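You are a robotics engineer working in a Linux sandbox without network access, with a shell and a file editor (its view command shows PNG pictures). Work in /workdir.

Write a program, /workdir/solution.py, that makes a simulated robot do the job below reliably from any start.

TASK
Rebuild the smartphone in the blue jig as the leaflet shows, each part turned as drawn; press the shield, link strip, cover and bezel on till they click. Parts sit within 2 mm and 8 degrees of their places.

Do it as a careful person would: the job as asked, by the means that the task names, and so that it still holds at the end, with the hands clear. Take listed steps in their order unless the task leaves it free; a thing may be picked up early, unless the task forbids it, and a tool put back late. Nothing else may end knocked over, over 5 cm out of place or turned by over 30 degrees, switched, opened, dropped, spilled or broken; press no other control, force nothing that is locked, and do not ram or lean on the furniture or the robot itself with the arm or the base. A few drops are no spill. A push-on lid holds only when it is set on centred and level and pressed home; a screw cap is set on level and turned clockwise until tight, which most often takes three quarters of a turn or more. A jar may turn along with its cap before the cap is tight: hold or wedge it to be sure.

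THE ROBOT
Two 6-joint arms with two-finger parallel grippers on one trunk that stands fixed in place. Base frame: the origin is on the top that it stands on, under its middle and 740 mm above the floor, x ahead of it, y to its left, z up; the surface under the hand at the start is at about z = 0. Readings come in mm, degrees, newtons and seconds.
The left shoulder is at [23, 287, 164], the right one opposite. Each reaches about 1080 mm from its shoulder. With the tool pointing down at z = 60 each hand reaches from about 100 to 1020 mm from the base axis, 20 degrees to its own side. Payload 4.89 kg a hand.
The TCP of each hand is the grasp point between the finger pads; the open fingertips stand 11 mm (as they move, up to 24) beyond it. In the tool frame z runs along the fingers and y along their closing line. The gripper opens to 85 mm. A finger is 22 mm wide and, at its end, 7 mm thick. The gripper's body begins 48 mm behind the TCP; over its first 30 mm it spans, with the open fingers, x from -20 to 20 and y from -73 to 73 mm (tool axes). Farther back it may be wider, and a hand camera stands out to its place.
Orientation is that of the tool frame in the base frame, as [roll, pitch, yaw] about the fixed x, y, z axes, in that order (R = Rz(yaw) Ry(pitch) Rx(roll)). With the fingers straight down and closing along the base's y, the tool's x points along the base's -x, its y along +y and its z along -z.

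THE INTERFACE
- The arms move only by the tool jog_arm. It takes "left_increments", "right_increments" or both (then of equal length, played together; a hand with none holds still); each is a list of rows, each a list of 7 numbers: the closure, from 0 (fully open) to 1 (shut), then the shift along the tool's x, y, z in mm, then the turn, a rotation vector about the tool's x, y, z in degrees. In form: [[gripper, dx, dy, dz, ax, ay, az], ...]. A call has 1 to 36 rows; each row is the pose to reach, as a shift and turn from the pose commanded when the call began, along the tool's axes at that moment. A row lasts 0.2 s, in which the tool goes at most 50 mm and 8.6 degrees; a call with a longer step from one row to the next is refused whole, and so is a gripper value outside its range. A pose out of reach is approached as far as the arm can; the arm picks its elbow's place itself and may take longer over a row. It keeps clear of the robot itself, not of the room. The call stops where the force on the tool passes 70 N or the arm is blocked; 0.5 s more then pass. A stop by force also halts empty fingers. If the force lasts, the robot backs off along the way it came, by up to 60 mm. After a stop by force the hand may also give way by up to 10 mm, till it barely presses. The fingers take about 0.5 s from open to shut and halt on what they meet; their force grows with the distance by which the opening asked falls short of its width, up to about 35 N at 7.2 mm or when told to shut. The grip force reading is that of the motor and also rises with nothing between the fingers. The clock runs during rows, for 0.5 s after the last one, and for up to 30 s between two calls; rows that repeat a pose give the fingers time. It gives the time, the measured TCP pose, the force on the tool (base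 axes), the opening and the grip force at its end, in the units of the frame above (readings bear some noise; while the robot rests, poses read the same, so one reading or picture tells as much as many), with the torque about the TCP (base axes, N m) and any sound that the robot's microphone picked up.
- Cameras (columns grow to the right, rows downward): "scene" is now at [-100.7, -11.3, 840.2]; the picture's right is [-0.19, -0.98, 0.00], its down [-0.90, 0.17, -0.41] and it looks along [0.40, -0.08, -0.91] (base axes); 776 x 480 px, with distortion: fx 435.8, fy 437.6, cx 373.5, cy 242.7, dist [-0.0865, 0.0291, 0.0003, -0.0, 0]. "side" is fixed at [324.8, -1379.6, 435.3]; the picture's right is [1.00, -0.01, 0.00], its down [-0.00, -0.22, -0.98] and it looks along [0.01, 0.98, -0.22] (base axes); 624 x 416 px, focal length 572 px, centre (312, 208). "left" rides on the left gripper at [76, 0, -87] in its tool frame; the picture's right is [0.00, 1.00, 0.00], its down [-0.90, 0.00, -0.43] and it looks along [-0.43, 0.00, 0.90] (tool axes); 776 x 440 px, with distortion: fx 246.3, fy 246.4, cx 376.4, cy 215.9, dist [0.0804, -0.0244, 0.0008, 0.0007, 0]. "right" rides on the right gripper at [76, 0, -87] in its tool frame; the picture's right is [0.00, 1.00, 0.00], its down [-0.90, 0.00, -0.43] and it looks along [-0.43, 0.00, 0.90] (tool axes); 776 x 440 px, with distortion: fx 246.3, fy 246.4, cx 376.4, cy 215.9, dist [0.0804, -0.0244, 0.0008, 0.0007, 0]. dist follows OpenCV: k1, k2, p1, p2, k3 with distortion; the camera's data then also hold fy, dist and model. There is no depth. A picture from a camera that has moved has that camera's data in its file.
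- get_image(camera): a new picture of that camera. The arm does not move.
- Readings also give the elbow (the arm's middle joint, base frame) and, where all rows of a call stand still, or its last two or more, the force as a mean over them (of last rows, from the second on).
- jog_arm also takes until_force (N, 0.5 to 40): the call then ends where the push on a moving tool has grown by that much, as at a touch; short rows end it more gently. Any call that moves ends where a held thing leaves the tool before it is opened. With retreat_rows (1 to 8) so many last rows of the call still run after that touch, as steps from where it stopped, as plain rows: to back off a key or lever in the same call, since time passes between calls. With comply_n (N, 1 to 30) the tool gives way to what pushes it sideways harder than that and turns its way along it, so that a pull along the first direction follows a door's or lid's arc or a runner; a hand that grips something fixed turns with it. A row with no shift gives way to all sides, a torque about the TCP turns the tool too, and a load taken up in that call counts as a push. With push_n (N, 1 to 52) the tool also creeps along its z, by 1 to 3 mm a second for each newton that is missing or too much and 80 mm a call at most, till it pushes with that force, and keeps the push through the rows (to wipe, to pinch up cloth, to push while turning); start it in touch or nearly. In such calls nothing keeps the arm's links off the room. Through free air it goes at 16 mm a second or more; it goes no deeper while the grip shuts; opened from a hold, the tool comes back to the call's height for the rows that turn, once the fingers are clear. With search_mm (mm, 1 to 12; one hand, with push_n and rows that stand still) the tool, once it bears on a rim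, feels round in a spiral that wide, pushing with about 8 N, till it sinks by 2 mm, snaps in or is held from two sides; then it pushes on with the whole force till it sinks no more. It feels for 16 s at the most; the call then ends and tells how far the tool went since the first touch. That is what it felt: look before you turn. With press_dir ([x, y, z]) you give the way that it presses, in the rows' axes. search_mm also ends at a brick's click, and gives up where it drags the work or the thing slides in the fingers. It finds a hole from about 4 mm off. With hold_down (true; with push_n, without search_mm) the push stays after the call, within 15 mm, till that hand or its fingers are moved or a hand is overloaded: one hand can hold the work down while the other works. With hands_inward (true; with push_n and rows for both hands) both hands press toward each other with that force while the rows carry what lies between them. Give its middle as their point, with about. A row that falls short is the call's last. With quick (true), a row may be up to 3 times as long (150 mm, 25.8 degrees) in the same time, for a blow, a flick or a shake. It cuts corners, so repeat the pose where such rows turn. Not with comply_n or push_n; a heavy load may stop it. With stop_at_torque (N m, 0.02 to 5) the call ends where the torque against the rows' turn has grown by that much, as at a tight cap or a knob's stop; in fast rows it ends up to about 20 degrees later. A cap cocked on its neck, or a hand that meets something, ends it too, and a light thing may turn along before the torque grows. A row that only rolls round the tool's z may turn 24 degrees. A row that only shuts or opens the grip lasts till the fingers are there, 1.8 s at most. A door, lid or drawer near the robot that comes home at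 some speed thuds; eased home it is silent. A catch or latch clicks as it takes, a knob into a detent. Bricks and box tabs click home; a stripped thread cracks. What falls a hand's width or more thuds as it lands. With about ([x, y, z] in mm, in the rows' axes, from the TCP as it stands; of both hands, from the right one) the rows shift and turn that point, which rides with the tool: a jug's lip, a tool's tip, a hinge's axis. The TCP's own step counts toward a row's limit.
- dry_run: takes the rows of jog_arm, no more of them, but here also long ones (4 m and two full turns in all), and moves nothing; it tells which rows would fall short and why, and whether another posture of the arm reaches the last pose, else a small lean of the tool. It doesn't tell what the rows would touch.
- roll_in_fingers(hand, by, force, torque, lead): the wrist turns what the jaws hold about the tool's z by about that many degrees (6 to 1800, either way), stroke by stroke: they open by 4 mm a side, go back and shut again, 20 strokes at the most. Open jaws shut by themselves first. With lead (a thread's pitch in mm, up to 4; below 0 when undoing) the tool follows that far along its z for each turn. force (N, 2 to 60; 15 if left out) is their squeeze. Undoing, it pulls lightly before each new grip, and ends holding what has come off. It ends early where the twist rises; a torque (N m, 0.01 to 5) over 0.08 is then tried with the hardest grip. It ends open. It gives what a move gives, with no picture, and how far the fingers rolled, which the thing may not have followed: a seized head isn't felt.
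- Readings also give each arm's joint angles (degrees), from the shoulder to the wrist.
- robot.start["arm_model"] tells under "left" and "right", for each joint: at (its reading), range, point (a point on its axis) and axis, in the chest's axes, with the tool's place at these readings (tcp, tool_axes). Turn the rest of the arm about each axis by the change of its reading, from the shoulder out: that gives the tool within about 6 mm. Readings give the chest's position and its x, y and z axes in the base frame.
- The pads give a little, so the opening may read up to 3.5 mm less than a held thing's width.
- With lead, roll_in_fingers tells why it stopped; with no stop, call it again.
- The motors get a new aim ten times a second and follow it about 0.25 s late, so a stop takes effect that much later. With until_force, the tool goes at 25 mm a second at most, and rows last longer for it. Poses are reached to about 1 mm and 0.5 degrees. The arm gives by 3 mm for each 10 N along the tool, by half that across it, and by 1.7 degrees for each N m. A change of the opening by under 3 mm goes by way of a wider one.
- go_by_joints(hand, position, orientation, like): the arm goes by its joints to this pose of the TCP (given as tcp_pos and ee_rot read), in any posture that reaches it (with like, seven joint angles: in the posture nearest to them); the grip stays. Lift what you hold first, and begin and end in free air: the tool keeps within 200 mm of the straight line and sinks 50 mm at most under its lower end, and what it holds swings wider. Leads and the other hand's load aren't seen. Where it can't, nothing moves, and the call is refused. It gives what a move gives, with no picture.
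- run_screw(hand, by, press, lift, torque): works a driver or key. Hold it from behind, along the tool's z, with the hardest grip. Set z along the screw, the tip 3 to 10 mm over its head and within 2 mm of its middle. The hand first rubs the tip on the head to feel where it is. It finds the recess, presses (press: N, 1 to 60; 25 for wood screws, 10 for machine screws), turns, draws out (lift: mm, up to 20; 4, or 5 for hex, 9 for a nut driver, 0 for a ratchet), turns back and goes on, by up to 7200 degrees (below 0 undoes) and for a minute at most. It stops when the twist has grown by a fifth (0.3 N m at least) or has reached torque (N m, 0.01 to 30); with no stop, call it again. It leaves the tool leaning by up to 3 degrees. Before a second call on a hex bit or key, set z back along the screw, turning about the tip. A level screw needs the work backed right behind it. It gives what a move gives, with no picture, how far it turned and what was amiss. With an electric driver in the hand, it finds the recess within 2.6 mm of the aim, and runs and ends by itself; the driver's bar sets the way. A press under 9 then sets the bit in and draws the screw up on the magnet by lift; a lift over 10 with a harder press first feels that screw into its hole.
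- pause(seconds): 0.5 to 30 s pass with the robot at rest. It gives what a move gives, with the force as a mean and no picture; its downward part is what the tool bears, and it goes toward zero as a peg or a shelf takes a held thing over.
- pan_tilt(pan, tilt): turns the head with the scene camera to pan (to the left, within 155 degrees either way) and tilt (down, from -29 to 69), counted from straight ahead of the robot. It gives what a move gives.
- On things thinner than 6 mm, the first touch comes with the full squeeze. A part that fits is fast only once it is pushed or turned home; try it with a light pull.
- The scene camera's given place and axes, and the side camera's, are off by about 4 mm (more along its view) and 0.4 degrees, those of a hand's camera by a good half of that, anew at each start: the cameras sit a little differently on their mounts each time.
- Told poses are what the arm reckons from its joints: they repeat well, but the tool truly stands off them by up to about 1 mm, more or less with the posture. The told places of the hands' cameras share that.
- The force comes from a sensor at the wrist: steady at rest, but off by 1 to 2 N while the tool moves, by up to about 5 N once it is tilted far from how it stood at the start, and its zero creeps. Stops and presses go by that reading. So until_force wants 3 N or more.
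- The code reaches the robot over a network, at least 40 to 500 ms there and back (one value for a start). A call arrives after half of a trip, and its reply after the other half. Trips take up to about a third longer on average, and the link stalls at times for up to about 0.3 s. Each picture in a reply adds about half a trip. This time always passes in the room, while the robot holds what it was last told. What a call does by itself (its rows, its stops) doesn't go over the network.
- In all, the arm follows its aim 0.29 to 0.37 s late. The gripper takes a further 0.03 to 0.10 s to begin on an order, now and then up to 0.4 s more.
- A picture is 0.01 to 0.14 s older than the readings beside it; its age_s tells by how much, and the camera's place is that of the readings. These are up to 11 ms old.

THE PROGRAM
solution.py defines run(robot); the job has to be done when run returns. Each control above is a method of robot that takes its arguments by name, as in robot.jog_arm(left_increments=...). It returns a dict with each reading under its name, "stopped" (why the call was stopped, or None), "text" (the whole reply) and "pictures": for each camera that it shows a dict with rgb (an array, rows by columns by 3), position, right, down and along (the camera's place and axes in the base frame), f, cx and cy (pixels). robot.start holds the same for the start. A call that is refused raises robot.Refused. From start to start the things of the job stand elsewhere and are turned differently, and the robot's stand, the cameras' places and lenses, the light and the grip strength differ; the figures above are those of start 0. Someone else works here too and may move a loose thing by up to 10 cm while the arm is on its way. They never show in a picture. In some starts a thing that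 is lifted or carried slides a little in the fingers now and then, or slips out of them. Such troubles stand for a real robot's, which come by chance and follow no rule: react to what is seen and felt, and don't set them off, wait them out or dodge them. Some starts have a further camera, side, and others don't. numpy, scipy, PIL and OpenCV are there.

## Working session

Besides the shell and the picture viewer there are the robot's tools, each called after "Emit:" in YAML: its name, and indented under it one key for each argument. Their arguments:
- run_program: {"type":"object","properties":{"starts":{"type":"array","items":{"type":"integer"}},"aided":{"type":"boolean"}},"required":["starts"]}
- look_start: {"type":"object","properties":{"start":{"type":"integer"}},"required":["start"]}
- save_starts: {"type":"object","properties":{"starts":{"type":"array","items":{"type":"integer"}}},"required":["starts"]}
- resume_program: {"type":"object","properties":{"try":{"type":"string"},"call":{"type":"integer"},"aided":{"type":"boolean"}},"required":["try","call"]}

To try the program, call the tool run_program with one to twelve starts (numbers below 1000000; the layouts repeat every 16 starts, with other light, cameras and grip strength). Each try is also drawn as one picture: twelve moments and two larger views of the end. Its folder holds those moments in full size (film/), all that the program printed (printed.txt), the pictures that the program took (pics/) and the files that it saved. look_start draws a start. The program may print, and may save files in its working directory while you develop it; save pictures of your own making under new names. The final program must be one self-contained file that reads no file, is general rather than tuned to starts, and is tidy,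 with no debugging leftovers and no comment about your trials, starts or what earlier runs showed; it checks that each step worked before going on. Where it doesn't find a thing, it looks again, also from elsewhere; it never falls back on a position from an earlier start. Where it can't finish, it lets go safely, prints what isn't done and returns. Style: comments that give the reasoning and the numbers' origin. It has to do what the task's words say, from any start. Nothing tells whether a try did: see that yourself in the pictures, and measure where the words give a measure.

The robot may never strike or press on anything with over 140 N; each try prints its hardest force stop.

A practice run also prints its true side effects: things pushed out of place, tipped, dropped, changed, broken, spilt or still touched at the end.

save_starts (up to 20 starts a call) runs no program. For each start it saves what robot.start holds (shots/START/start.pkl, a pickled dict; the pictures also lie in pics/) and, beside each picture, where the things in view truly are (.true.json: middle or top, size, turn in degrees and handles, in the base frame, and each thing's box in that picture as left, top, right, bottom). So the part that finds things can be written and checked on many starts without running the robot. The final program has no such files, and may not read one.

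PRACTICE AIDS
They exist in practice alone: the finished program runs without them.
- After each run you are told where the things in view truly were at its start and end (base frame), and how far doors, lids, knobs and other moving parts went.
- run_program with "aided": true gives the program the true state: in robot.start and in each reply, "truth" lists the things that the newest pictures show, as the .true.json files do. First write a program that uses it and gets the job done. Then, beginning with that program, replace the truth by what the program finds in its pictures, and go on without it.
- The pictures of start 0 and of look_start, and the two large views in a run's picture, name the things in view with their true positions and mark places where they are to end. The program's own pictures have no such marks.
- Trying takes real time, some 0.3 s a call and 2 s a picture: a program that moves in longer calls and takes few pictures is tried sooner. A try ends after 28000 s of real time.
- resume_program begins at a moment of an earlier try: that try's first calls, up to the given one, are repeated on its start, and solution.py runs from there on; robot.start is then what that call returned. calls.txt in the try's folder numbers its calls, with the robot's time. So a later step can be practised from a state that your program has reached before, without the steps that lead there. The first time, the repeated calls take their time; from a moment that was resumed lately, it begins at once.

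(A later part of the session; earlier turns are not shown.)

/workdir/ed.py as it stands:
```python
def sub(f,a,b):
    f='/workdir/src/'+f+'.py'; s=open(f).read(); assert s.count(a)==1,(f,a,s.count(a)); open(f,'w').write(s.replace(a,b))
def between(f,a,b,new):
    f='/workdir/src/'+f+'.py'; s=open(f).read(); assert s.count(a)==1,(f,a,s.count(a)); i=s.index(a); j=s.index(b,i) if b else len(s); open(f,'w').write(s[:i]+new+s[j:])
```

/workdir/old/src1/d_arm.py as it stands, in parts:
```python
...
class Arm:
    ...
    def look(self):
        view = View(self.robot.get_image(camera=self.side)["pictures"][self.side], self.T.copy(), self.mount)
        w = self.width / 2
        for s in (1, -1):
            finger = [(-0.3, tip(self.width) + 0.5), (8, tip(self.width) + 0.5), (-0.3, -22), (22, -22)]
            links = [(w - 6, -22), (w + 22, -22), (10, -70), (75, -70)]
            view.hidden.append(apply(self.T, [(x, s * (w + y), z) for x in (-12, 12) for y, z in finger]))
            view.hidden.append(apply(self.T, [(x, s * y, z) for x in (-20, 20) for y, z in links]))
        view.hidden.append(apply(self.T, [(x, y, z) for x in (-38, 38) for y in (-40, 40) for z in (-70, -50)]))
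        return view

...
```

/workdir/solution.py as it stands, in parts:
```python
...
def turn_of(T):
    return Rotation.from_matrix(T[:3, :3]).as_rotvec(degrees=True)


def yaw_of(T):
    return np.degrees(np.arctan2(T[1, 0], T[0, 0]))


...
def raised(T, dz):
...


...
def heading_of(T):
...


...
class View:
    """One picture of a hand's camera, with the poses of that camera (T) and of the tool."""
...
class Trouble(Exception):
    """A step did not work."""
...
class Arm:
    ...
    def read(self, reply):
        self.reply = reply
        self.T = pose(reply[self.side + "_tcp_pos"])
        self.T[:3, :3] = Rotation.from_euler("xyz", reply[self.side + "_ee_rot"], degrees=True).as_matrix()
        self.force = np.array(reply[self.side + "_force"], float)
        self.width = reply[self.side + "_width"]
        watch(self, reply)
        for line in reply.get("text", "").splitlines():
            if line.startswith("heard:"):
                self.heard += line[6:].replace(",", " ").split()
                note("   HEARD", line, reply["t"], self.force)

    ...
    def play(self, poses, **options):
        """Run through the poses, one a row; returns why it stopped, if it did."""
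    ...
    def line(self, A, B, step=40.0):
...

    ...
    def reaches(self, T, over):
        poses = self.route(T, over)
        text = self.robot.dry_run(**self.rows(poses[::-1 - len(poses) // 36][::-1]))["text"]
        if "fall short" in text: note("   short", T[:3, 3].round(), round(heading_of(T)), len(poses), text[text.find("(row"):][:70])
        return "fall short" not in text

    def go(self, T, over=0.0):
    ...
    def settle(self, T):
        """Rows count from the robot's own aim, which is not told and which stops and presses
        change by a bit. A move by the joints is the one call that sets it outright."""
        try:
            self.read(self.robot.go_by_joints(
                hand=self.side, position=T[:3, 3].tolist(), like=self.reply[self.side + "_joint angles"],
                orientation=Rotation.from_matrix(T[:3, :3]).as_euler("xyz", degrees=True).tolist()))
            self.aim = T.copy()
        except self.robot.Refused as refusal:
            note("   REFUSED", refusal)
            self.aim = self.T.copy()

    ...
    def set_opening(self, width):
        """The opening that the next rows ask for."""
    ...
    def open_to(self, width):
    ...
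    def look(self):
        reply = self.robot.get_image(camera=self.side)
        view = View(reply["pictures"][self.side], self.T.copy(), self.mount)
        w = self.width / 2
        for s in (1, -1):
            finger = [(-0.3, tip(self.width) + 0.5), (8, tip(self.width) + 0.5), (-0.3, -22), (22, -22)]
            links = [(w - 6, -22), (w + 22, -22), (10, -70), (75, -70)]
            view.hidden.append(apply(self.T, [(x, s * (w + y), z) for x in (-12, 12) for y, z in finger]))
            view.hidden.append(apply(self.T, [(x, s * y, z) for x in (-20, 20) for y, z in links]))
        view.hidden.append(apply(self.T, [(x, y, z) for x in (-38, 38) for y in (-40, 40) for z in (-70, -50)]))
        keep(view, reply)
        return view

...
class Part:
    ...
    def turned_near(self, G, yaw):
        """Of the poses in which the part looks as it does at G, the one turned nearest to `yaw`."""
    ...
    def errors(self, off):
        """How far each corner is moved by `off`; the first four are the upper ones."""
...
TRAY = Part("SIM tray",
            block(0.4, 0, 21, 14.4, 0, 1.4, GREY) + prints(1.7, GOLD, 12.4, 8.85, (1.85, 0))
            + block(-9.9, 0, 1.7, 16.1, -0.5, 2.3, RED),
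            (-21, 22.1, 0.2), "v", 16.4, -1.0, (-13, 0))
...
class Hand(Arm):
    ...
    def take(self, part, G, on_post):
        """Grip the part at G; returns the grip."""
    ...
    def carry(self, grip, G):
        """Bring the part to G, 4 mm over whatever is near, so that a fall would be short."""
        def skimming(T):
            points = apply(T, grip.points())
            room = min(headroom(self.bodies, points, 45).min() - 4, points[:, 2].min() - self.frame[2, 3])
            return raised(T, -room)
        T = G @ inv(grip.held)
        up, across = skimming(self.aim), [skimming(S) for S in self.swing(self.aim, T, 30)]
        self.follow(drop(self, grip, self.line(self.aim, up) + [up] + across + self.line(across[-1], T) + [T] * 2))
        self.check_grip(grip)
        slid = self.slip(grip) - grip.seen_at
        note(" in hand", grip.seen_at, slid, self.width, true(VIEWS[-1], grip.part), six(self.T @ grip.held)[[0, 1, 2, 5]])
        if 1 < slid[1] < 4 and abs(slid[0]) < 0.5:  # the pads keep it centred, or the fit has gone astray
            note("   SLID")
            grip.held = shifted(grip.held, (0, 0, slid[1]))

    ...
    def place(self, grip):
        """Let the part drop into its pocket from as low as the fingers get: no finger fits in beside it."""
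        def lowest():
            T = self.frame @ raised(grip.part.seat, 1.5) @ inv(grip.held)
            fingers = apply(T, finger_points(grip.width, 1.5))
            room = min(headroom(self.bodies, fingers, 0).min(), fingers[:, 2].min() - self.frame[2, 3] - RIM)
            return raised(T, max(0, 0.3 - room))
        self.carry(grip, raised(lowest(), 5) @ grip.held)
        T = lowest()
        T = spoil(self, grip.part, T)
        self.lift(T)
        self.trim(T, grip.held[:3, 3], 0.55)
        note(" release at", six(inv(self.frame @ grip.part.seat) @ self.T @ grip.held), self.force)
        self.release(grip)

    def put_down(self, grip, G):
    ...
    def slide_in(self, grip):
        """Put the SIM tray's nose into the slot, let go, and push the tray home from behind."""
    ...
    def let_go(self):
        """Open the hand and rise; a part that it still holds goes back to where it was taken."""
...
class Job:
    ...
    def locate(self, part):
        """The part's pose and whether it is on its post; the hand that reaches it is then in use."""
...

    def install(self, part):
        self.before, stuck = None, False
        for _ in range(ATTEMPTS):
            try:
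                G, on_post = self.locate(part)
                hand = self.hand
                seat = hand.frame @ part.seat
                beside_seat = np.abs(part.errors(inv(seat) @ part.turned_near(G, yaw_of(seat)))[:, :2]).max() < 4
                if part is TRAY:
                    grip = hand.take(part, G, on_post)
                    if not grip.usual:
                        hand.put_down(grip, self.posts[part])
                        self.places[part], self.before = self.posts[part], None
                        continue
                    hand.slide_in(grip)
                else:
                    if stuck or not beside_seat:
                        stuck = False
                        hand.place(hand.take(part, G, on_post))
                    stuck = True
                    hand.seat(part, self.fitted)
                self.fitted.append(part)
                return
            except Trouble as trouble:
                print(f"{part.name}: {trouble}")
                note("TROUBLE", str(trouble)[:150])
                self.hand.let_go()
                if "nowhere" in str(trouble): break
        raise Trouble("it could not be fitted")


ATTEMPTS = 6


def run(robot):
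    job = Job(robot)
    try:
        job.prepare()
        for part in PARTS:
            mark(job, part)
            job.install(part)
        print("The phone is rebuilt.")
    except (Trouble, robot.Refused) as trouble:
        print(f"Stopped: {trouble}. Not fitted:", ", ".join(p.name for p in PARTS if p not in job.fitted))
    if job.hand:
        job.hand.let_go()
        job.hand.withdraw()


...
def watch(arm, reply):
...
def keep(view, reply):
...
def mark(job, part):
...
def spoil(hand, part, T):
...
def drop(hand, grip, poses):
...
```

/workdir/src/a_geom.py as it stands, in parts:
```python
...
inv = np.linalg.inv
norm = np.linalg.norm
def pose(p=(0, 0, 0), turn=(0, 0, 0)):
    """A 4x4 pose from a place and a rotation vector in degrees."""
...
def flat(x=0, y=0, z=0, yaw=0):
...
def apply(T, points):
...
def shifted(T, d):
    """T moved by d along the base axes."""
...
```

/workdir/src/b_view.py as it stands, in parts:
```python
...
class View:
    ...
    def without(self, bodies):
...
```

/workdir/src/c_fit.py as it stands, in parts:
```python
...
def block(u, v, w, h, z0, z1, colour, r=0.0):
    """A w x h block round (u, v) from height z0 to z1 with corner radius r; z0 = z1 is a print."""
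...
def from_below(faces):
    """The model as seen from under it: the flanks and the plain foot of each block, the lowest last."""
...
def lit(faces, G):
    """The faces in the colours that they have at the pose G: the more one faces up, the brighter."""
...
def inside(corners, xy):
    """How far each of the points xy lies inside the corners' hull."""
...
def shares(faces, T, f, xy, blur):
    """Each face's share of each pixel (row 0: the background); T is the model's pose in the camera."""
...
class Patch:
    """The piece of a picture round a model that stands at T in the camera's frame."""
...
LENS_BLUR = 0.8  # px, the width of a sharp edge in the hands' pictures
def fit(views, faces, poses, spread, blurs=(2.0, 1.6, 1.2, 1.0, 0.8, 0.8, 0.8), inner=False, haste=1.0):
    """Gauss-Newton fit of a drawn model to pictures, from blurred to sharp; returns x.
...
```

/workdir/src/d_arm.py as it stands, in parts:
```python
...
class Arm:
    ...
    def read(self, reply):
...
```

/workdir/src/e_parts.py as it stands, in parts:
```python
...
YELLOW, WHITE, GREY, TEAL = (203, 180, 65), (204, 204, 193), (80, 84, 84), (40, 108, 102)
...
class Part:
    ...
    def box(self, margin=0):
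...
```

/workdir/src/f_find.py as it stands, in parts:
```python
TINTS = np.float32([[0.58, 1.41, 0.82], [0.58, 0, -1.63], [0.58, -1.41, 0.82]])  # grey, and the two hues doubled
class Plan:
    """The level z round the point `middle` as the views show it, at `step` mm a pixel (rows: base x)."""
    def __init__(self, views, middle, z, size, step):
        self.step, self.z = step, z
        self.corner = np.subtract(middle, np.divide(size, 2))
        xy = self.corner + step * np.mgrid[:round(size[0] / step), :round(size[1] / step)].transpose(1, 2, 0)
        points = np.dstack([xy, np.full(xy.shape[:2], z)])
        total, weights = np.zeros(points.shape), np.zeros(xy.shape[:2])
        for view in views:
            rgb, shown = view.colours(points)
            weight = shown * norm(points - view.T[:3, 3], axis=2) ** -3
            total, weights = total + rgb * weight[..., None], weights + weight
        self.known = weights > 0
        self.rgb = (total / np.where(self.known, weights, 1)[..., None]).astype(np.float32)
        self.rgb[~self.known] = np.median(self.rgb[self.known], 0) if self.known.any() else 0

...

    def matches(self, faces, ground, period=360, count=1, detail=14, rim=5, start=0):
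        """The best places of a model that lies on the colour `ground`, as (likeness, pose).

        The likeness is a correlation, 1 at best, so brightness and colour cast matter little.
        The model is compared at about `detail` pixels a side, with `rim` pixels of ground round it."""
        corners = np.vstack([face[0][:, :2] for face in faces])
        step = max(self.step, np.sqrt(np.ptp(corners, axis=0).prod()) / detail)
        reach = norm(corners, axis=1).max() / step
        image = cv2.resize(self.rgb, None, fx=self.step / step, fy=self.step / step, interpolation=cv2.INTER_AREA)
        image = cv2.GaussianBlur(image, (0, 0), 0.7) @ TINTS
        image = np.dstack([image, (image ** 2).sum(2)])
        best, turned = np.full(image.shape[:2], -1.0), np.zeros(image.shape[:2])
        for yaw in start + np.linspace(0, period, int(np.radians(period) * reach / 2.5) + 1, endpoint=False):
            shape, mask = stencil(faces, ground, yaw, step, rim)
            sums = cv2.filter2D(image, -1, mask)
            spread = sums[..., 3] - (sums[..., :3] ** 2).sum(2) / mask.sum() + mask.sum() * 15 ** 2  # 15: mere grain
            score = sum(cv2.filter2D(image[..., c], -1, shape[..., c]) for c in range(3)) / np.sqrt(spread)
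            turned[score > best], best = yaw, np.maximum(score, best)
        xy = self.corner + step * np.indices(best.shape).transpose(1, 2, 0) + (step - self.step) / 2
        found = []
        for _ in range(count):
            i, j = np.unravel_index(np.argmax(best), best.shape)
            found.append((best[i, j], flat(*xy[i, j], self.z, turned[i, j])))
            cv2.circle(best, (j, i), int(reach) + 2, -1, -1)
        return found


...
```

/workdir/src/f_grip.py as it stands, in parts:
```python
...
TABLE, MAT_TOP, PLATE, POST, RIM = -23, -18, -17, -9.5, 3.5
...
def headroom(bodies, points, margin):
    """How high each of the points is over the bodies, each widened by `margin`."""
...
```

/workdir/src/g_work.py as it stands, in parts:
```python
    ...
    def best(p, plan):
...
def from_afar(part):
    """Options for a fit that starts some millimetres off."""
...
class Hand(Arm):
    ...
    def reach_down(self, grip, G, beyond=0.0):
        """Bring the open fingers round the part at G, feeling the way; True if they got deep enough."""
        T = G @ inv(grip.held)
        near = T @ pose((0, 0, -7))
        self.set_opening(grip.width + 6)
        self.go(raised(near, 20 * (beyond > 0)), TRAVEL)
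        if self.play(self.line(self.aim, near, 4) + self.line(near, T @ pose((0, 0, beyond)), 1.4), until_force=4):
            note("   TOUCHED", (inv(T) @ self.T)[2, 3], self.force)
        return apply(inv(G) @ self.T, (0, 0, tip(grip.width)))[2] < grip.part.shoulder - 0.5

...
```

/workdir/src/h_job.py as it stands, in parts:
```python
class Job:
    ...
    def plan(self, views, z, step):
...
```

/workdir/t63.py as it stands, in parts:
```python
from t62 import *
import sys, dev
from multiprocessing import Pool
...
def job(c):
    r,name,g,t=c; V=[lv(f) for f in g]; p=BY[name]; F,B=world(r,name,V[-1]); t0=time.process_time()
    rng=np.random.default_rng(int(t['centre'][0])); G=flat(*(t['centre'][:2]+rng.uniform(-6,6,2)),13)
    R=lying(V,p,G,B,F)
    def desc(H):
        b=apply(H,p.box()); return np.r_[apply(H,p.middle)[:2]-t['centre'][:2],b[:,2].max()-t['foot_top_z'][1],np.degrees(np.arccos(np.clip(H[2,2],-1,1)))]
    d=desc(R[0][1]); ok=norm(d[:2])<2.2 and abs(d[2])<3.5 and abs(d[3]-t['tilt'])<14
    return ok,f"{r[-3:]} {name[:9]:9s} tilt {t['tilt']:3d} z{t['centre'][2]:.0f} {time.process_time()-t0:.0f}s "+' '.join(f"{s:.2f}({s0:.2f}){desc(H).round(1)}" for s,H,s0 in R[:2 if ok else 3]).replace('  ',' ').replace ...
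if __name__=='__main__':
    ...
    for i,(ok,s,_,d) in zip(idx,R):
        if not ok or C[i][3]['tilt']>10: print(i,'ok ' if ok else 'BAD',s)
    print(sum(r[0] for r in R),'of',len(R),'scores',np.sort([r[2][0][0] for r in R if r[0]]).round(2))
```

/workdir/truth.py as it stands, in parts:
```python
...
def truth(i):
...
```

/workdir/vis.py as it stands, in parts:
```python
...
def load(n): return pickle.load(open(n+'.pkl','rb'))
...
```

View /tmp/a.png

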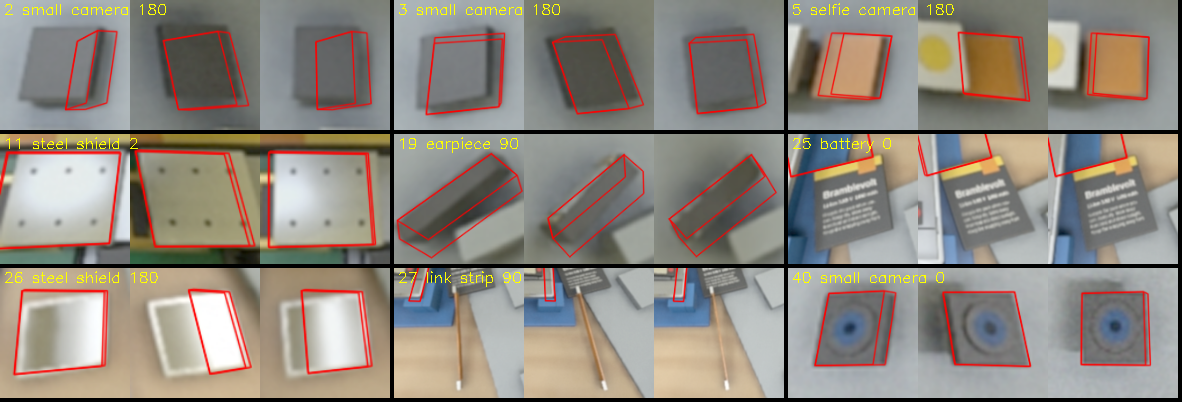

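```bash
cd /workdir && python3 - <<'E'
from ed import *
sub('f_find','detail=14, rim=5, start=0):','detail=14, rim=5, start=0, within=np.inf):')
sub('f_find','''        found = []
        for _ in range(count):''','''        best[norm(xy - self.middle, axis=2) > within] = -1
        found = []
        for _ in range(count):''')
sub('f_find','        self.step, self.z = step, z\n','        self.middle, self.z, self.step = middle, z, step\n')
E
cat > src/f_lying.py <<'E'


HP, HS, BONUS, KEEP = 0.85, 3.0, 0.06, 4


def likeness(views, faces, G):
    """How like the views the model is at G, in its own colours: a correlation, 1 at best.
    Sheen and shadows change slowly across a picture, so most of what is slow is taken out first."""
    total = 0
    for view in views:
        patch = Patch(view, faces, inv(view.T) @ G, LENS_BLUR)
        if patch.seen:
            body = (patch.shares[0] < 0.7).reshape(patch.shape).astype(np.uint8)
            near = (cv2.dilate(body, cv2.getStructuringElement(cv2.MORPH_ELLIPSE, (7, 7))).ravel() > 0) & patch.free
            rim = near & (patch.shares[0] > 0.9)
            if rim.any():
                colours = [np.median(patch.rgb[rim], 0)] + [colour for _, colour in lit(patch.faces, G)]
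                a, b = (rgb.reshape(*patch.shape, 3) for rgb in (patch.shares.T @ colours, patch.rgb))
                a, b = ((rgb - HP * cv2.GaussianBlur(rgb, (0, 0), HS)).reshape(-1, 3)[near] @ TINTS for rgb in (a, b))
                a, b = a - a.mean(0), b - b.mean(0)
                total += (a * b).sum() / np.sqrt(((a * a).sum() + 1) * ((b * b).sum() + len(b) * 8 ** 2))
    return total / len(views)


def attitudes(part):
    """The ways in which a part may come to lie, each as its pose round its own middle."""
    sides = range(0, part.period, 90)
    turns = [(0, 0), (180, 0)] + [(tilt, side) for tilt in (45, 90, 135) for side in sides]
    poses = [pose(turn=(tilt, 0, 0)) @ flat(yaw=side) @ pose(-part.middle) for tilt, side in turns]
    return [A for A in poses if np.ptp(apply(A, part.box())[:, 2]) < 30]


def outlines(top, part, G, F, within):
    """For each attitude, where the view from above shows the part best."""
    plans = [Plan([top], G[:2, 3], F[2, 3] + z, [2 * (part.radius + within) + 12] * 2, 0.7) for z in (-16, 2)]
    for A in attitudes(part):
        faces = part.faces if A[2, 2] > -0.1 else from_below(part.faces)
        faces = [(apply(A, corners), colour) for corners, colour in lit(faces, A)]
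        period = part.period if abs(A[2, 2]) > 0.9 else 360
        found = [plan.matches(faces, np.median(plan.rgb, (0, 1)), period, detail=20, rim=3, within=within)[0] for plan in plans]
        yield max(found, key=lambda m: m[0])[1], A


def lying(views, part, starts, bodies, F):
    """The pose of a part that lies anyhow near G, with a score. The last view is from straight above."""
    eye = views[-1].T[:3, 3]
    beside = [view.without([apply(F, block(0, 0, 60, 132, -2, RIM, GREY)[0][0])]) for view in views]
    grid = np.stack(np.meshgrid(*np.linspace(part.lo, part.hi, 7).T), -1).reshape(-1, 3)

    def showing(H):
        return views if apply(H, part.box())[:, 2].max() > F[2, 3] - 3 else beside

    def score(H):
        points = apply(H, grid)
        gaps = headroom(bodies, points, -1)
        contacts = points[headroom(bodies, points, 1) < max(gaps.min(), 0) + 1.2, :2]
        rests = len(contacts) > 2 and np.ptp(contacts, axis=0).max() > 0.1 and inside(contacts, apply(H, part.middle)[None, :2])[0] > -0.5
        return likeness(showing(H), part.faces, H) - 0.02 * max(0, abs(gaps.min() + 1) - 2.5) + BONUS * rests
    rough = []
    for H, A in starts:
        ray = (H[:3, 3] - eye) / (H[2, 3] - eye[2])
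        levels = [shifted(H @ A, ray * (F[2, 3] + z - H[2, 3])) for z in range(TABLE + 1, 16, 2)]
        rough.append((*max(((score(S), S) for S in levels), key=lambda m: m[0]), A))
    found = []
    for s, H, A in sorted(rough, key=lambda m: -m[0])[:KEEP] + rough[:2]:
        faces = part.faces
        H = H @ inv(A)
        for tilts in (0, 20):
            x = fit(showing(H @ A), faces, lambda x: [inv(view.T) @ H @ pose(x[:3], x[3:]) @ A for view in views], [3, 3, 3, tilts, tilts, 10], **from_afar(part))
            H = H @ pose(x[:3], x[3:])
            found.append((score(H @ A), H @ A, s))
    return sorted(found, key=lambda m: -m[0])
E
python3 - <<'E'
import re
s=open('/workdir/t63.py').read()
s=s.replace("    R=lying(V,p,G,B,F)\n","""    cf='tmp/st_'+g[0].replace('/','_')
    if not os.path.exists(cf): pickle.dump(list(outlines(V[-1],p,G,F,12+p.radius/3)),open(cf,'wb'))
    R=lying(V,p,pickle.load(open(cf,'rb')),B,F)
""").replace("import sys, dev","import sys, dev, os\nfor kv in os.environ.get('P','').split(): k,v=kv.split('='); setattr(dev,k,eval(v))")
s=s.replace("if not ok or C[i][3]['tilt']>10:","if not ok:").replace("R[:2 if ok else 3]","R[:1]+[x for x in R if good(desc(x[1]))][:1]")
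s=s.replace("    d=desc(R[0][1]); ok=norm(d[:2])<2.2 and abs(d[2])<3.5 and abs(d[3]-t['tilt'])<14","    good=lambda d:norm(d[:2])<2.2 and abs(d[2])<3.5 and abs(d[3]-t['tilt'])<14\n    d=desc(R[0][1]); ok=good(d)")
open('/workdir/t63.py','w').write(s)
E
export OMP_NUM_THREADS=1 OPENBLAS_NUM_THREADS=1; time python3 t63.py
```

```text
2 BAD 101 small cam tilt 180 z8 4s 0.34(0.15)[ 0.7 4.2 -0.6 69.2] 0.28(0.17)[ -0.3 0.2 0.3 180. ]
5 BAD 101 selfie ca tilt 180 z7 3s 0.65(0.55)[ 0.2 3.7 0.8 90. ] 0.56(0.57)[ 0.1 0.5 1.9 180. ]
11 BAD 101 steel shi tilt   2 z28 8s 0.52(0.42)[ -0.7 -1. 3.1 151.2]
19 BAD 104 earpiece  tilt  90 z10 7s 0.48(0.48)[ 5.2 7.4 3.4 45. ]
25 BAD 104 battery   tilt   0 z7 4s 0.45(0.24)[ 0.2 -0.2 4.5 11.4]
27 BAD 104 link stri tilt  90 z9 19s 0.43(0.35)[-0.9 0.7 -4. 86.4]
31 BAD 201 SIM tray  tilt   0 z24 12s 0.45(0.16)[ 19.6 -16.6 11.1 39.3]
35 BAD 205 steel shi tilt 103 z14 7s 0.17(0.22)[ 3. -11.5 20.7 90. ]
38 BAD 207 headphone tilt   8 z26 8s 0.25(0.35)[-12.8 1.8 -5.8 0. ]
40 of 49 scores [0.43 0.5  0.5  0.51 0.61 0.64 0.66 0.67 0.7  0.72 0.73 0.75 0.77 0.77 0.77 0.78 0.79 0.8  0.8  0.82 0.84 0.85 0.86 0.86 0.87 0.88 0.89 0.9  0.91 0.92 0.94 0.94 0.94 0.95 0.95 0.95 0.95 0.96 0.96
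 0.97]
real	3m36.145s
user	7m0.822s
sys	0m0.278s
```

```bash
cd /workdir && ls -la solution.py src | head -20 && python3 t64.py 2 5 11 19 25 27 35 38 31 >/dev/null
```

```text
-rw-r--r-- 1 agent agent 68100 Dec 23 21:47 solution.py

src:
total 104
drwxr-xr-x 2 agent agent  4096 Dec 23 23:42 .
drwxr-xr-x 9 agent agent  4096 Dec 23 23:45 ..
-rw-r--r-- 1 agent agent  1331 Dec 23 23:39 a_geom.py
-rw-r--r-- 1 agent agent  2773 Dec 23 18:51 b_view.py
-rw-r--r-- 1 agent agent  7021 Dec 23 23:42 c_fit.py
-rw-r--r-- 1 agent agent  9006 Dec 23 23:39 d_arm.py
-rw-r--r-- 1 agent agent  7233 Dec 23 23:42 e_parts.py
-rw-r--r-- 1 agent agent  6654 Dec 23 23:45 f_find.py
-rw-r--r-- 1 agent agent  3830 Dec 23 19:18 f_grip.py
-rw-r--r-- 1 agent agent  3896 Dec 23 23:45 f_lying.py
-rw-r--r-- 1 agent agent 18830 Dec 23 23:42 g_work.py
-rw-r--r-- 1 agent agent  8930 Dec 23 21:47 h_job.py
-rw-r--r-- 1 agent agent   918 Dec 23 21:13 z_dev.py
-rw-r--r-- 1 agent agent  3982 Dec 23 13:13 z_dry.py
-rw-r--r-- 1 agent agent  2605 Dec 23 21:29 z_lib.py
```

View /tmp/a.png

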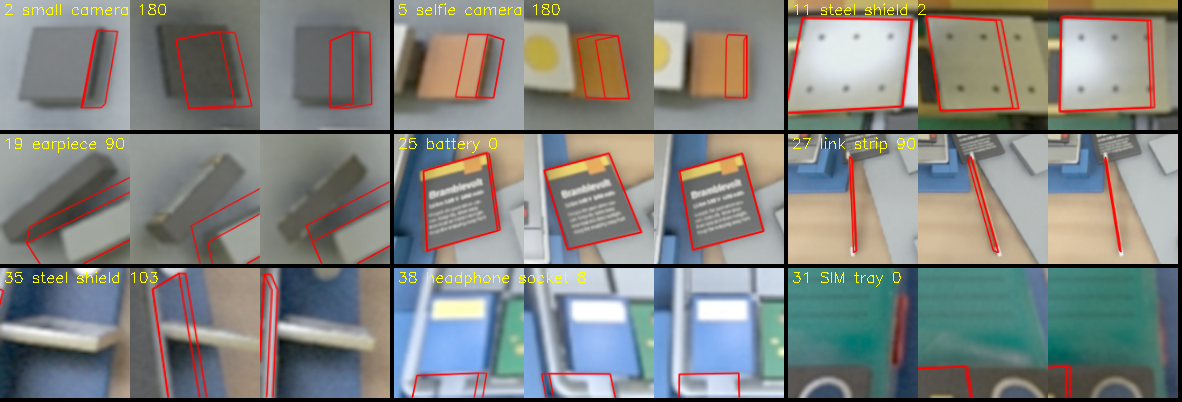

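```bash
cd /workdir && python3 - <<'E'
from ed import *
sub('d_arm','        watch(self, reply)\n','')
sub('d_arm','''        reply = self.robot.get_image(camera=self.side)
        view = View(reply["pictures"][self.side], self.T.copy(), self.mount)
''','''        view = View(self.robot.get_image(camera=self.side)["pictures"][self.side], self.T.copy(), self.mount)
''')
sub('d_arm','        keep(view, reply)\n','')
sub('d_arm','''        if "fall short" in text: note("   short", T[:3, 3].round(), round(heading_of(T)), len(poses), text[text.find("(row"):][:70])
''','''        note("   short" * ("fall short" in text), T[:3, 3].round(), round(heading_of(T)), text[text.find("(row"):][:70])
''')
sub('d_arm','''        except self.robot.Refused as refusal:
            note("   REFUSED", refusal)
''','''        except self.robot.Refused:
            note("   REFUSED")
''')
sub('g_work','        T = spoil(self, grip.part, T)\n','')
sub('g_work','self.follow(drop(self, grip, self.line(self.aim, up) + [up] + across + self.line(across[-1], T) + [T] * 2))','self.follow(self.line(self.aim, up) + [up] + across + self.line(across[-1], T) + [T] * 2)')
sub('h_job','            mark(job, part)\n','')
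between('h_job','    def install(self, part):','ATTEMPTS = 6','''    def install(self, part):
        self.before, stuck = None, False
        self.left.clicked = self.right.clicked = False
        for _ in range(ATTEMPTS):
            G, on_post = self.locate(part)
            hand = self.hand
            seat = hand.frame @ part.seat
            beside_seat = np.abs(part.errors(inv(seat) @ part.turned_near(G, yaw_of(seat)))[:, :2]).max() < 4
            try:
                if part is TRAY:
                    grip = hand.take(part, G, on_post)
                    if not grip.usual:
                        hand.put_down(grip, self.posts[part])
                        self.places[part], self.before = self.posts[part], None
                        continue
                    hand.slide_in(grip)
                else:
                    if stuck or not beside_seat:
                        stuck = False
                        hand.place(hand.take(part, G, on_post))
                    stuck = not hand.seat(part, self.fitted)
                    if stuck:
                        raise Trouble("it does not sit in its place")
                self.fitted.append(part)
                return
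            except Trouble as trouble:
                print(f"{part.name}: {trouble}")
                note("TROUBLE", str(trouble)[:150])
                hand.let_go()
        raise Trouble("it could not be fitted")


''')
E
cat > src/z_lib.py <<'E'


import pickle, sys, time
np.set_printoptions(suppress=True, linewidth=200, precision=2)
VIEWS, NOW, LAST, DROP, RNG = [], {"t": 0, "part": "start", "n": 0}, {}, {}, np.random.default_rng(0)
TRUE = {"flash": "flash module", "battery": "flat battery", "SIM tray": "sim tray"}
def six(T): return np.r_[T[:3, 3], turn_of(T)]
def note(*a):
    if isinstance(a[0], str) and not a[0]: return
    with open("log.txt", "a") as f: print(f"{NOW['t']:.0f}", *[round(float(x), 2) if isinstance(x, float) else x for x in a], file=f)
def things(reply):
    tr = reply.get("truth", [])
    return {t["name"]: t for t in (tr.get("things", []) if isinstance(tr, dict) else tr)}
def true(v, part):
    t = v.truth.get(TRUE.get(part.name, part.name))
    return t and (t["centre"], t["yaw"], "tilt", t["tilt"])
def true_any(part):
    t = LAST.get(TRUE.get(part.name, part.name))
    return t and (t["centre"], t["yaw"])
def patch(cls):
    def deco(f):
        old = getattr(cls, f.__name__); setattr(cls, f.__name__, lambda *a, **k: f(old, *a, **k))
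    return deco
def callers():
    f, out = sys._getframe(), []
    while f: out.append(f); f = f.f_back
    return out
@patch(Arm)
def read(old, arm, reply):
    old(arm, reply); NOW["t"] = reply.get("t", 0); s = reply.get("stopped")
    if s and "as much as was asked" not in s: note("   STOPPED", s[:70], arm.T[:3, 3], arm.width)
@patch(Arm)
def look(old, arm):
    real = arm.robot
    class Spy:
        def get_image(s, **k): s.reply = real.get_image(**k); return s.reply
    arm.robot = spy = Spy(); view = old(arm); arm.robot = real
    view.truth = things(spy.reply); NOW["n"] += 1; VIEWS[:] = [view]
    for k, t in view.truth.items():
        o = LAST.get(k)
        if o and k != TRUE.get(NOW["part"], NOW["part"]) and (norm(np.subtract(o["centre"], t["centre"])) > 2.5 or abs(o.get("tilt", 0) - t.get("tilt", 0)) > 3) and "rest" not in k: note("   MOVED", k, o["centre"], o["yaw"], "->", t["centre"], t["yaw"], t.get("tilt"))
        LAST[k] = t
    LAST.pop(TRUE.get(NOW["part"], NOW["part"]), None)
    d = dict(view.__dict__); d["rgb"] = cv2.imencode(".png", view.rgb)[1]
    who = [f.f_code.co_name for f in callers() if f.f_code.co_name not in ("callers", "look", "<lambda>", "view_from_above")][0]
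    pickle.dump(d, open(f"{NOW['n']:03d}_{NOW['part'].replace(' ', '_')}_{who}.pkl", "wb"))
    return view
@patch(Job)
def install(old, job, part):
    NOW["part"] = part.name; note("=====", part.name, "cpu", time.process_time()); return old(job, part)
@patch(Arm)
def follow(old, hand, poses):
    f = [f for f in callers() if f.f_code.co_name not in ("callers", "follow", "<lambda>")][0]
    if f.f_code.co_name != "carry" or f.f_locals["grip"].part.name not in DROP: return old(hand, poses)
    grip = f.f_locals["grip"]; lean = DROP.pop(grip.part.name)
    k = int(RNG.integers(3, len(poses) - 2))
    if lean:
        hand.play(poses[:k]); hand.go(raised(hand.aim, 14) @ pose((0, 0, 24)) @ pose(turn=(0, lean, 0)) @ pose((0, 0, -24))); hand.open_to(grip.width + 8)
    else:
        rows = hand.rows(poses[:min(k + 2, 36)])
        for r in rows[hand.side + "_increments"][k:]: r[0] = max(0., 1 - (grip.width + 5) / 85)
        hand.read(hand.robot.jog_arm(**rows)); hand.aim = hand.T.copy(); hand.set_opening(grip.width + 5)
    hand.source = None
    note("   DROPPED row", k, "of", len(poses), "frame", apply(inv(hand.frame), poses[k][:3, 3]))
    raise Trouble("dropped")
E
cat > fin.sh <<'E'
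#!/bin/bash
cd /workdir; cat ${@:-src/[a-y]_*.py} | grep -v -E '^\s*note\(' > solution.py; python3 - <<'P'
import ast,builtins
s=open('solution.py').read(); t=ast.parse(s)
used={n.id for n in ast.walk(t) if isinstance(n,ast.Name) and isinstance(n.ctx,ast.Load)}
made={n.id for n in ast.walk(t) if isinstance(n,ast.Name) and not isinstance(n.ctx,ast.Load)}|{n.name for n in ast.walk(t) if isinstance(n,(ast.FunctionDef,ast.ClassDef,ast.ExceptHandler))}|{n.arg for n in ast.walk(t) if isinstance(n,ast.arg)}|{(n.asname or n.name) for n in ast.walk(t) if isinstance(n,ast.alias)}
attr={n.attr for n in ast.walk(t) if isinstance(n,ast.Attribute)}
print('undefined',used-made-set(dir(builtins)),'unused',{m for m in made-used-attr if m and not m.startswith('_')},'longest',max(map(len,s.splitlines())))
P
wc -l solution.py; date
E
chmod +x fin.sh; grep -n -A1 -E "^\s*(if|for|else).*:$" src/[a-y]_*.py | grep -E "^\S+-\s+note\(" | head; ./fin.sh $(ls src/[a-y]_*.py | grep -v lying)
```

```text
src/d_arm.py-42-            note("   HEARD", sounds, reply["t"], self.force)
src/d_arm.py-112-            note("   DRIFT", self.T[:3, 3] - T[:3, 3])
src/g_work.py-142-            note("   WIDTH", self.width, grip.width)
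src/g_work.py-152-            note("   TOUCHED", (inv(T) @ self.T)[2, 3], self.force)
src/g_work.py-177-                note(" way", kind, six(inv(grip.held))[:3] - (0, 0, tip(grip.width)), grip.usual, grip.width)
src/h_job.py-74-            note("mat", six(M)[[0, 1, 5]], w, h)
src/h_job.py-124-            note("guess", part.name, six(G)[[0, 1, 5]])
1269 solution.py
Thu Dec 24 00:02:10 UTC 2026Traceback (most recent call last):
  File "<stdin>", line 2, in <module>
    return compile(source, filename, mode, flags,
                   _feature_version=feature_version, optimize=optimize)
  File "<unknown>", line 900
    return apply(inv(G) @ self.T, (0, 0, tip(grip.width)))[2] < grip.part.shoulder - 0.5
    ^^^^^^
IndentationError: expected an indented block after 'if' statement on line 899
```

```bash
cd /workdir && python3 - <<'E'
from ed import *
sub('g_work','''        if self.play(self.line(self.aim, near, 4) + self.line(near, T @ pose((0, 0, beyond)), 1.4), until_force=4):
            note("   TOUCHED", (inv(T) @ self.T)[2, 3], self.force)
''','''        self.play(self.line(self.aim, near, 4) + self.line(near, T @ pose((0, 0, beyond)), 1.4), until_force=4)
        note("   TOUCHED" * bool(self.reply["stopped"]), (inv(T) @ self.T)[2, 3], self.force)
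''')
E
./fin.sh $(ls src/[a-y]_*.py | grep -v lying)
```

```text
undefined set() unused {'lit', 'run', 'least_squares'} longest 136
1269 solution.py
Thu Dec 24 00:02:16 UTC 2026
```

Emit:
run_program:
  starts: [305,306,314,318]

```text
start 305: the program ran to its end; ended at 735 s after 502 calls; force stops 0; side effects: none; picture: runs/037_start305/film.png
truly, at the start (base frame, mm): large camera middle [372.0, 182.0, 16.0], turned -89.0 degrees; small camera middle [297.0, 186.0, 16.0], turned -93.0 degrees; earpiece middle [366.0, 70.0, 15.0], turned -92.0 degrees; vibration motor middle [305.0, -237.0, 15.0], turned -114.0 degrees; loudspeaker middle [201.0, -271.0, 15.0], turned -110.0 degrees; headphone socket middle [255.0, -216.0, 15.0], turned -116.0 degrees; flat battery middle [376.0, -243.0, 15.0], turned -109.0 degrees; charging board middle [190.0, -195.0, 15.0], turned -113.0 degrees; logic board middle [369.0, 126.0, 15.0], turned -89.0 degrees; sim tray middle [189.0, 127.0, 14.0], turned -93.0 degrees; steel shield middle [239.0, 77.0, 14.0], turned -93.0 degrees; link strip middle [302.0, -181.0, 14.0], turned -113.0 degrees; back cover middle [306.0, -316.0, 15.0], turned -113.0 degrees; camera bezel middle [215.0, 191.0, 15.0], turned -93.0 degrees; smartphone leaflet middle [572.0, -22.0, 133.0], turned -91.0 degrees; yellow phone middle [459.0, 345.0, 31.0], turned -90.0 degrees
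truly, at the end (base frame, mm): earpiece middle [335.0, -45.0, 25.0], turned -88.0 degrees; vibration motor middle [234.0, -9.0, 25.0], turned -94.0 degrees; loudspeaker middle [235.0, -31.0, 25.0], turned -90.0 degrees; headphone socket middle [221.0, -9.0, 25.0], turned -90.0 degrees; flat battery middle [265.0, -25.0, 25.0], turned -90.0 degrees; charging board middle [220.0, -37.0, 25.0], turned -89.0 degrees; logic board middle [309.0, -40.0, 25.0], turned -90.0 degrees; sim tray middle [299.0, -9.0, 24.0], turned -90.0 degrees; steel shield middle [302.0, -35.0, 27.0], turned -90.0 degrees; link strip middle [258.0, -52.0, 27.0], turned -90.0 degrees; back cover middle [277.0, -30.0, 28.0], turned -90.0 degrees; camera bezel middle [324.0, -18.0, 31.0], turned -90.0 degrees; smartphone frame middle [277.0, -30.0, 23.0], turned -90.0 degrees; parts rest middle [282.0, 131.0, 7.0], turned -93.0 degrees; smartphone leaflet middle [572.0, -22.0, 133.0], turned -91.0 degrees
The phone is rebuilt.

start 306: the program ran to its end; ended at 954 s after 595 calls; force stops 0; side effects: none; picture: runs/037_start306/film.png
truly, at the start (base frame, mm): large camera middle [287.0, 188.0, 16.0], turned -86.0 degrees; small camera middle [211.0, 188.0, 16.0], turned -90.0 degrees; selfie camera middle [221.0, 132.0, 15.0], turned -85.0 degrees; flash module middle [221.0, 76.0, 15.0], turned -94.0 degrees; earpiece middle [287.0, 76.0, 15.0], turned -89.0 degrees; loudspeaker middle [144.0, -293.0, 15.0], turned -74.0 degrees; headphone socket middle [155.0, -217.0, 15.0], turned -81.0 degrees; flat battery middle [269.0, -169.0, 15.0], turned -74.0 degrees; charging board middle [90.0, -238.0, 15.0], turned -77.0 degrees; logic board middle [287.0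, 132.0, 15.0], turned -86.0 degrees; sim tray middle [107.0, 123.0, 14.0], turned -90.0 degrees; steel shield middle [159.0, 76.0, 14.0], turned -90.0 degrees; link strip middle [173.0, -162.0, 14.0], turned -77.0 degrees; back cover middle [255.0, -268.0, 15.0], turned -77.0 degrees; camera bezel middle [129.0, 188.0, 15.0], turned -90.0 degrees; smartphone leaflet middle [506.0, -52.0, 133.0], turned -89.0 degrees
truly, at the end (base frame, mm): large camera middle [333.0, -11.0, 26.0], turned -90.0 degrees; small camera middle [317.0, -11.0, 26.0], turned -89.0 degrees; selfie camera middle [335.0, -26.0, 25.0], turned -90.0 degrees; flash module middle [322.0, -26.0, 25.0], turned -90.0 degrees; earpiece middle [335.0, -45.0, 25.0], turned -90.0 degrees; loudspeaker middle [234.0, -31.0, 25.0], turned -90.0 degrees; headphone socket middle [221.0, -9.0, 25.0], turned -90.0 degrees; flat battery middle [266.0, -25.0, 25.0], turned -90.0 degrees; charging board middle [220.0, -37.0, 25.0], turned -90.0 degrees; logic board middle [309.0, -41.0, 25.0], turned -90.0 degrees; sim tray middle [299.0, -10.0, 24.0], turned -90.0 degrees; steel shield middle [302.0, -35.0, 27.0], turned -90.0 degrees; link strip middle [259.0, -52.0, 27.0], turned -90.0 degrees; back cover middle [277.0, -30.0, 28.0], turned -90.0 degrees; camera bezel middle [325.0, -18.0, 31.0], turned -90.0 degrees; smartphone leaflet middle [506.0, -52.0, 133.0], turned -89.0 degrees
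battery: the left hand was stopped: stopped in row 10 (left hand): the held thing left the tool; the commanded pose is now the measured one
battery: it is not in the fingers
battery: it is not in the fingers
The phone is rebuilt.

start 314: the program ran to its end; ended at 1082 s after 642 calls; force stops 0; side effects: none; picture: runs/037_start314/film.png
truly, at the start (base frame, mm): large camera middle [336.0, 206.0, 16.0], turned -82.0 degrees; small camera middle [260.0, 201.0, 16.0], turned -86.0 degrees; selfie camera middle [274.0, 146.0, 15.0], turned -81.0 degrees; flash module middle [278.0, 90.0, 15.0], turned -90.0 degrees; earpiece middle [344.0, 95.0, 15.0], turned -85.0 degrees; vibration motor middle [355.0, -225.0, 15.0], turned -95.0 degrees; loudspeaker middle [269.0, -293.0, 15.0], turned -90.0 degrees; headphone socket middle [301.0, -222.0, 15.0], turned -97.0 degrees; flat battery middle [424.0, -207.0, 15.0], turned -90.0 degrees; charging board middle [232.0, -224.0, 15.0], turned -93.0 degrees; logic board middle [340.0, 151.0, 15.0], turned -82.0 degrees; sim tray middle [161.0, 129.0, 14.0], turned -86.0 degrees; steel shield middle [216.0, 86.0, 14.0], turned -86.0 degrees; link strip middle [334.0, -174.0, 14.0], turned -93.0 degrees; back cover middle [382.0, -299.0, 15.0], turned -93.0 degrees; camera bezel middle [178.0, 195.0, 15.0], turned -86.0 degrees
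truly, at the end (base frame, mm): large camera middle [382.0, -11.0, 26.0], turned -91.0 degrees; small camera middle [366.0, -11.0, 26.0], turned -90.0 degrees; selfie camera middle [385.0, -26.0, 25.0], turned -90.0 degrees; flash module middle [371.0, -26.0, 25.0], turned -90.0 degrees; earpiece middle [385.0, -45.0, 25.0], turned -90.0 degrees; loudspeaker middle [285.0, -32.0, 25.0], turned -91.0 degrees; flat battery middle [316.0, -25.0, 25.0], turned -90.0 degrees; charging board middle [270.0, -37.0, 25.0], turned -90.0 degrees; logic board middle [359.0, -40.0, 25.0], turned -90.0 degrees; sim tray middle [349.0, -10.0, 24.0], turned -90.0 degrees; steel shield middle [352.0, -35.0, 27.0], turned -90.0 degrees; link strip middle [309.0, -52.0, 27.0], turned -90.0 degrees; back cover middle [327.0, -30.0, 28.0], turned -90.0 degrees; camera bezel middle [375.0, -18.0, 31.0], turned -90.0 degrees; smartphone frame middle [327.0, -30.0, 23.0], turned -90.0 degrees; parts rest middle [252.0, 144.0, 7.0], turned -86.0 degrees
SIM tray: it does not go into its slot
SIM tray: it is not in the fingers
The phone is rebuilt.

start 318: the program ran to its end; ended at 1017 s after 661 calls; force stops 0; side effects: none; picture: runs/037_start318/film.png
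truly, at the start (base frame, mm): large camera middle [384.0, 166.0, 16.0], turned -91.0 degrees; small camera middle [309.0, 173.0, 16.0], turned -96.0 degrees; selfie camera middle [313.0, 117.0, 15.0], turned -91.0 degrees; flash module middle [307.0, 61.0, 15.0], turned -100.0 degrees; earpiece middle [373.0, 54.0, 15.0], turned -95.0 degrees; loudspeaker middle [213.0, -269.0, 15.0], turned -95.0 degrees; headphone socket middle [251.0, -201.0, 15.0], turned -101.0 degrees; flat battery middle [375.0, -196.0, 15.0], turned -94.0 degrees; charging board middle [183.0, -198.0, 15.0], turned -97.0 degrees; logic board middle [379.0, 110.0, 15.0], turned -92.0 degrees; sim tray middle [199.0, 119.0, 14.0], turned -96.0 degrees; steel shield middle [246.0, 67.0, 14.0], turned -96.0 degrees; link strip middle [287.0, -156.0, 14.0], turned -98.0 degrees; back cover middle [326.0, -284.0, 15.0], turned -98.0 degrees; camera bezel middle [227.0, 182.0, 15.0], turned -96.0 degrees; smartphone leaflet middle [557.0, -29.0, 133.0], turned -93.0 degrees
truly, at the end (base frame, mm): large camera middle [332.0, -11.0, 26.0], turned -90.0 degrees; small camera middle [316.0, -11.0, 26.0], turned -90.0 degrees; selfie camera middle [335.0, -26.0, 25.0], turned -91.0 degrees; flash module middle [322.0, -27.0, 25.0], turned -90.0 degrees; earpiece middle [335.0, -45.0, 25.0], turned -90.0 degrees; loudspeaker middle [235.0, -31.0, 25.0], turned -90.0 degrees; headphone socket middle [220.0, -9.0, 25.0], turned -90.0 degrees; flat battery middle [266.0, -25.0, 25.0], turned -90.0 degrees; charging board middle [220.0, -37.0, 25.0], turned -90.0 degrees; logic board middle [309.0, -40.0, 25.0], turned -90.0 degrees; sim tray middle [299.0, -10.0, 24.0], turned -90.0 degrees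; steel shield middle [302.0, -35.0, 27.0], turned -90.0 degrees; link strip middle [258.0, -52.0, 27.0], turned -90.0 degrees; back cover middle [277.0, -30.0, 28.0], turned -90.0 degrees; camera bezel middle [325.0, -18.0, 31.0], turned -91.0 degrees; smartphone frame middle [277.0, -30.0, 23.0], turned -90.0 degrees
battery: the left hand was stopped: stopped in row 8 (left hand): the held thing left the tool; the commanded pose is now the measured one
battery: the left hand was stopped: stopped in row 3 (left hand): the held thing left the tool; the commanded pose is now the measured one
battery: it is not in the fingers
battery: it is not in the fingers
battery: it is not in the fingers
The phone is rebuilt.
```

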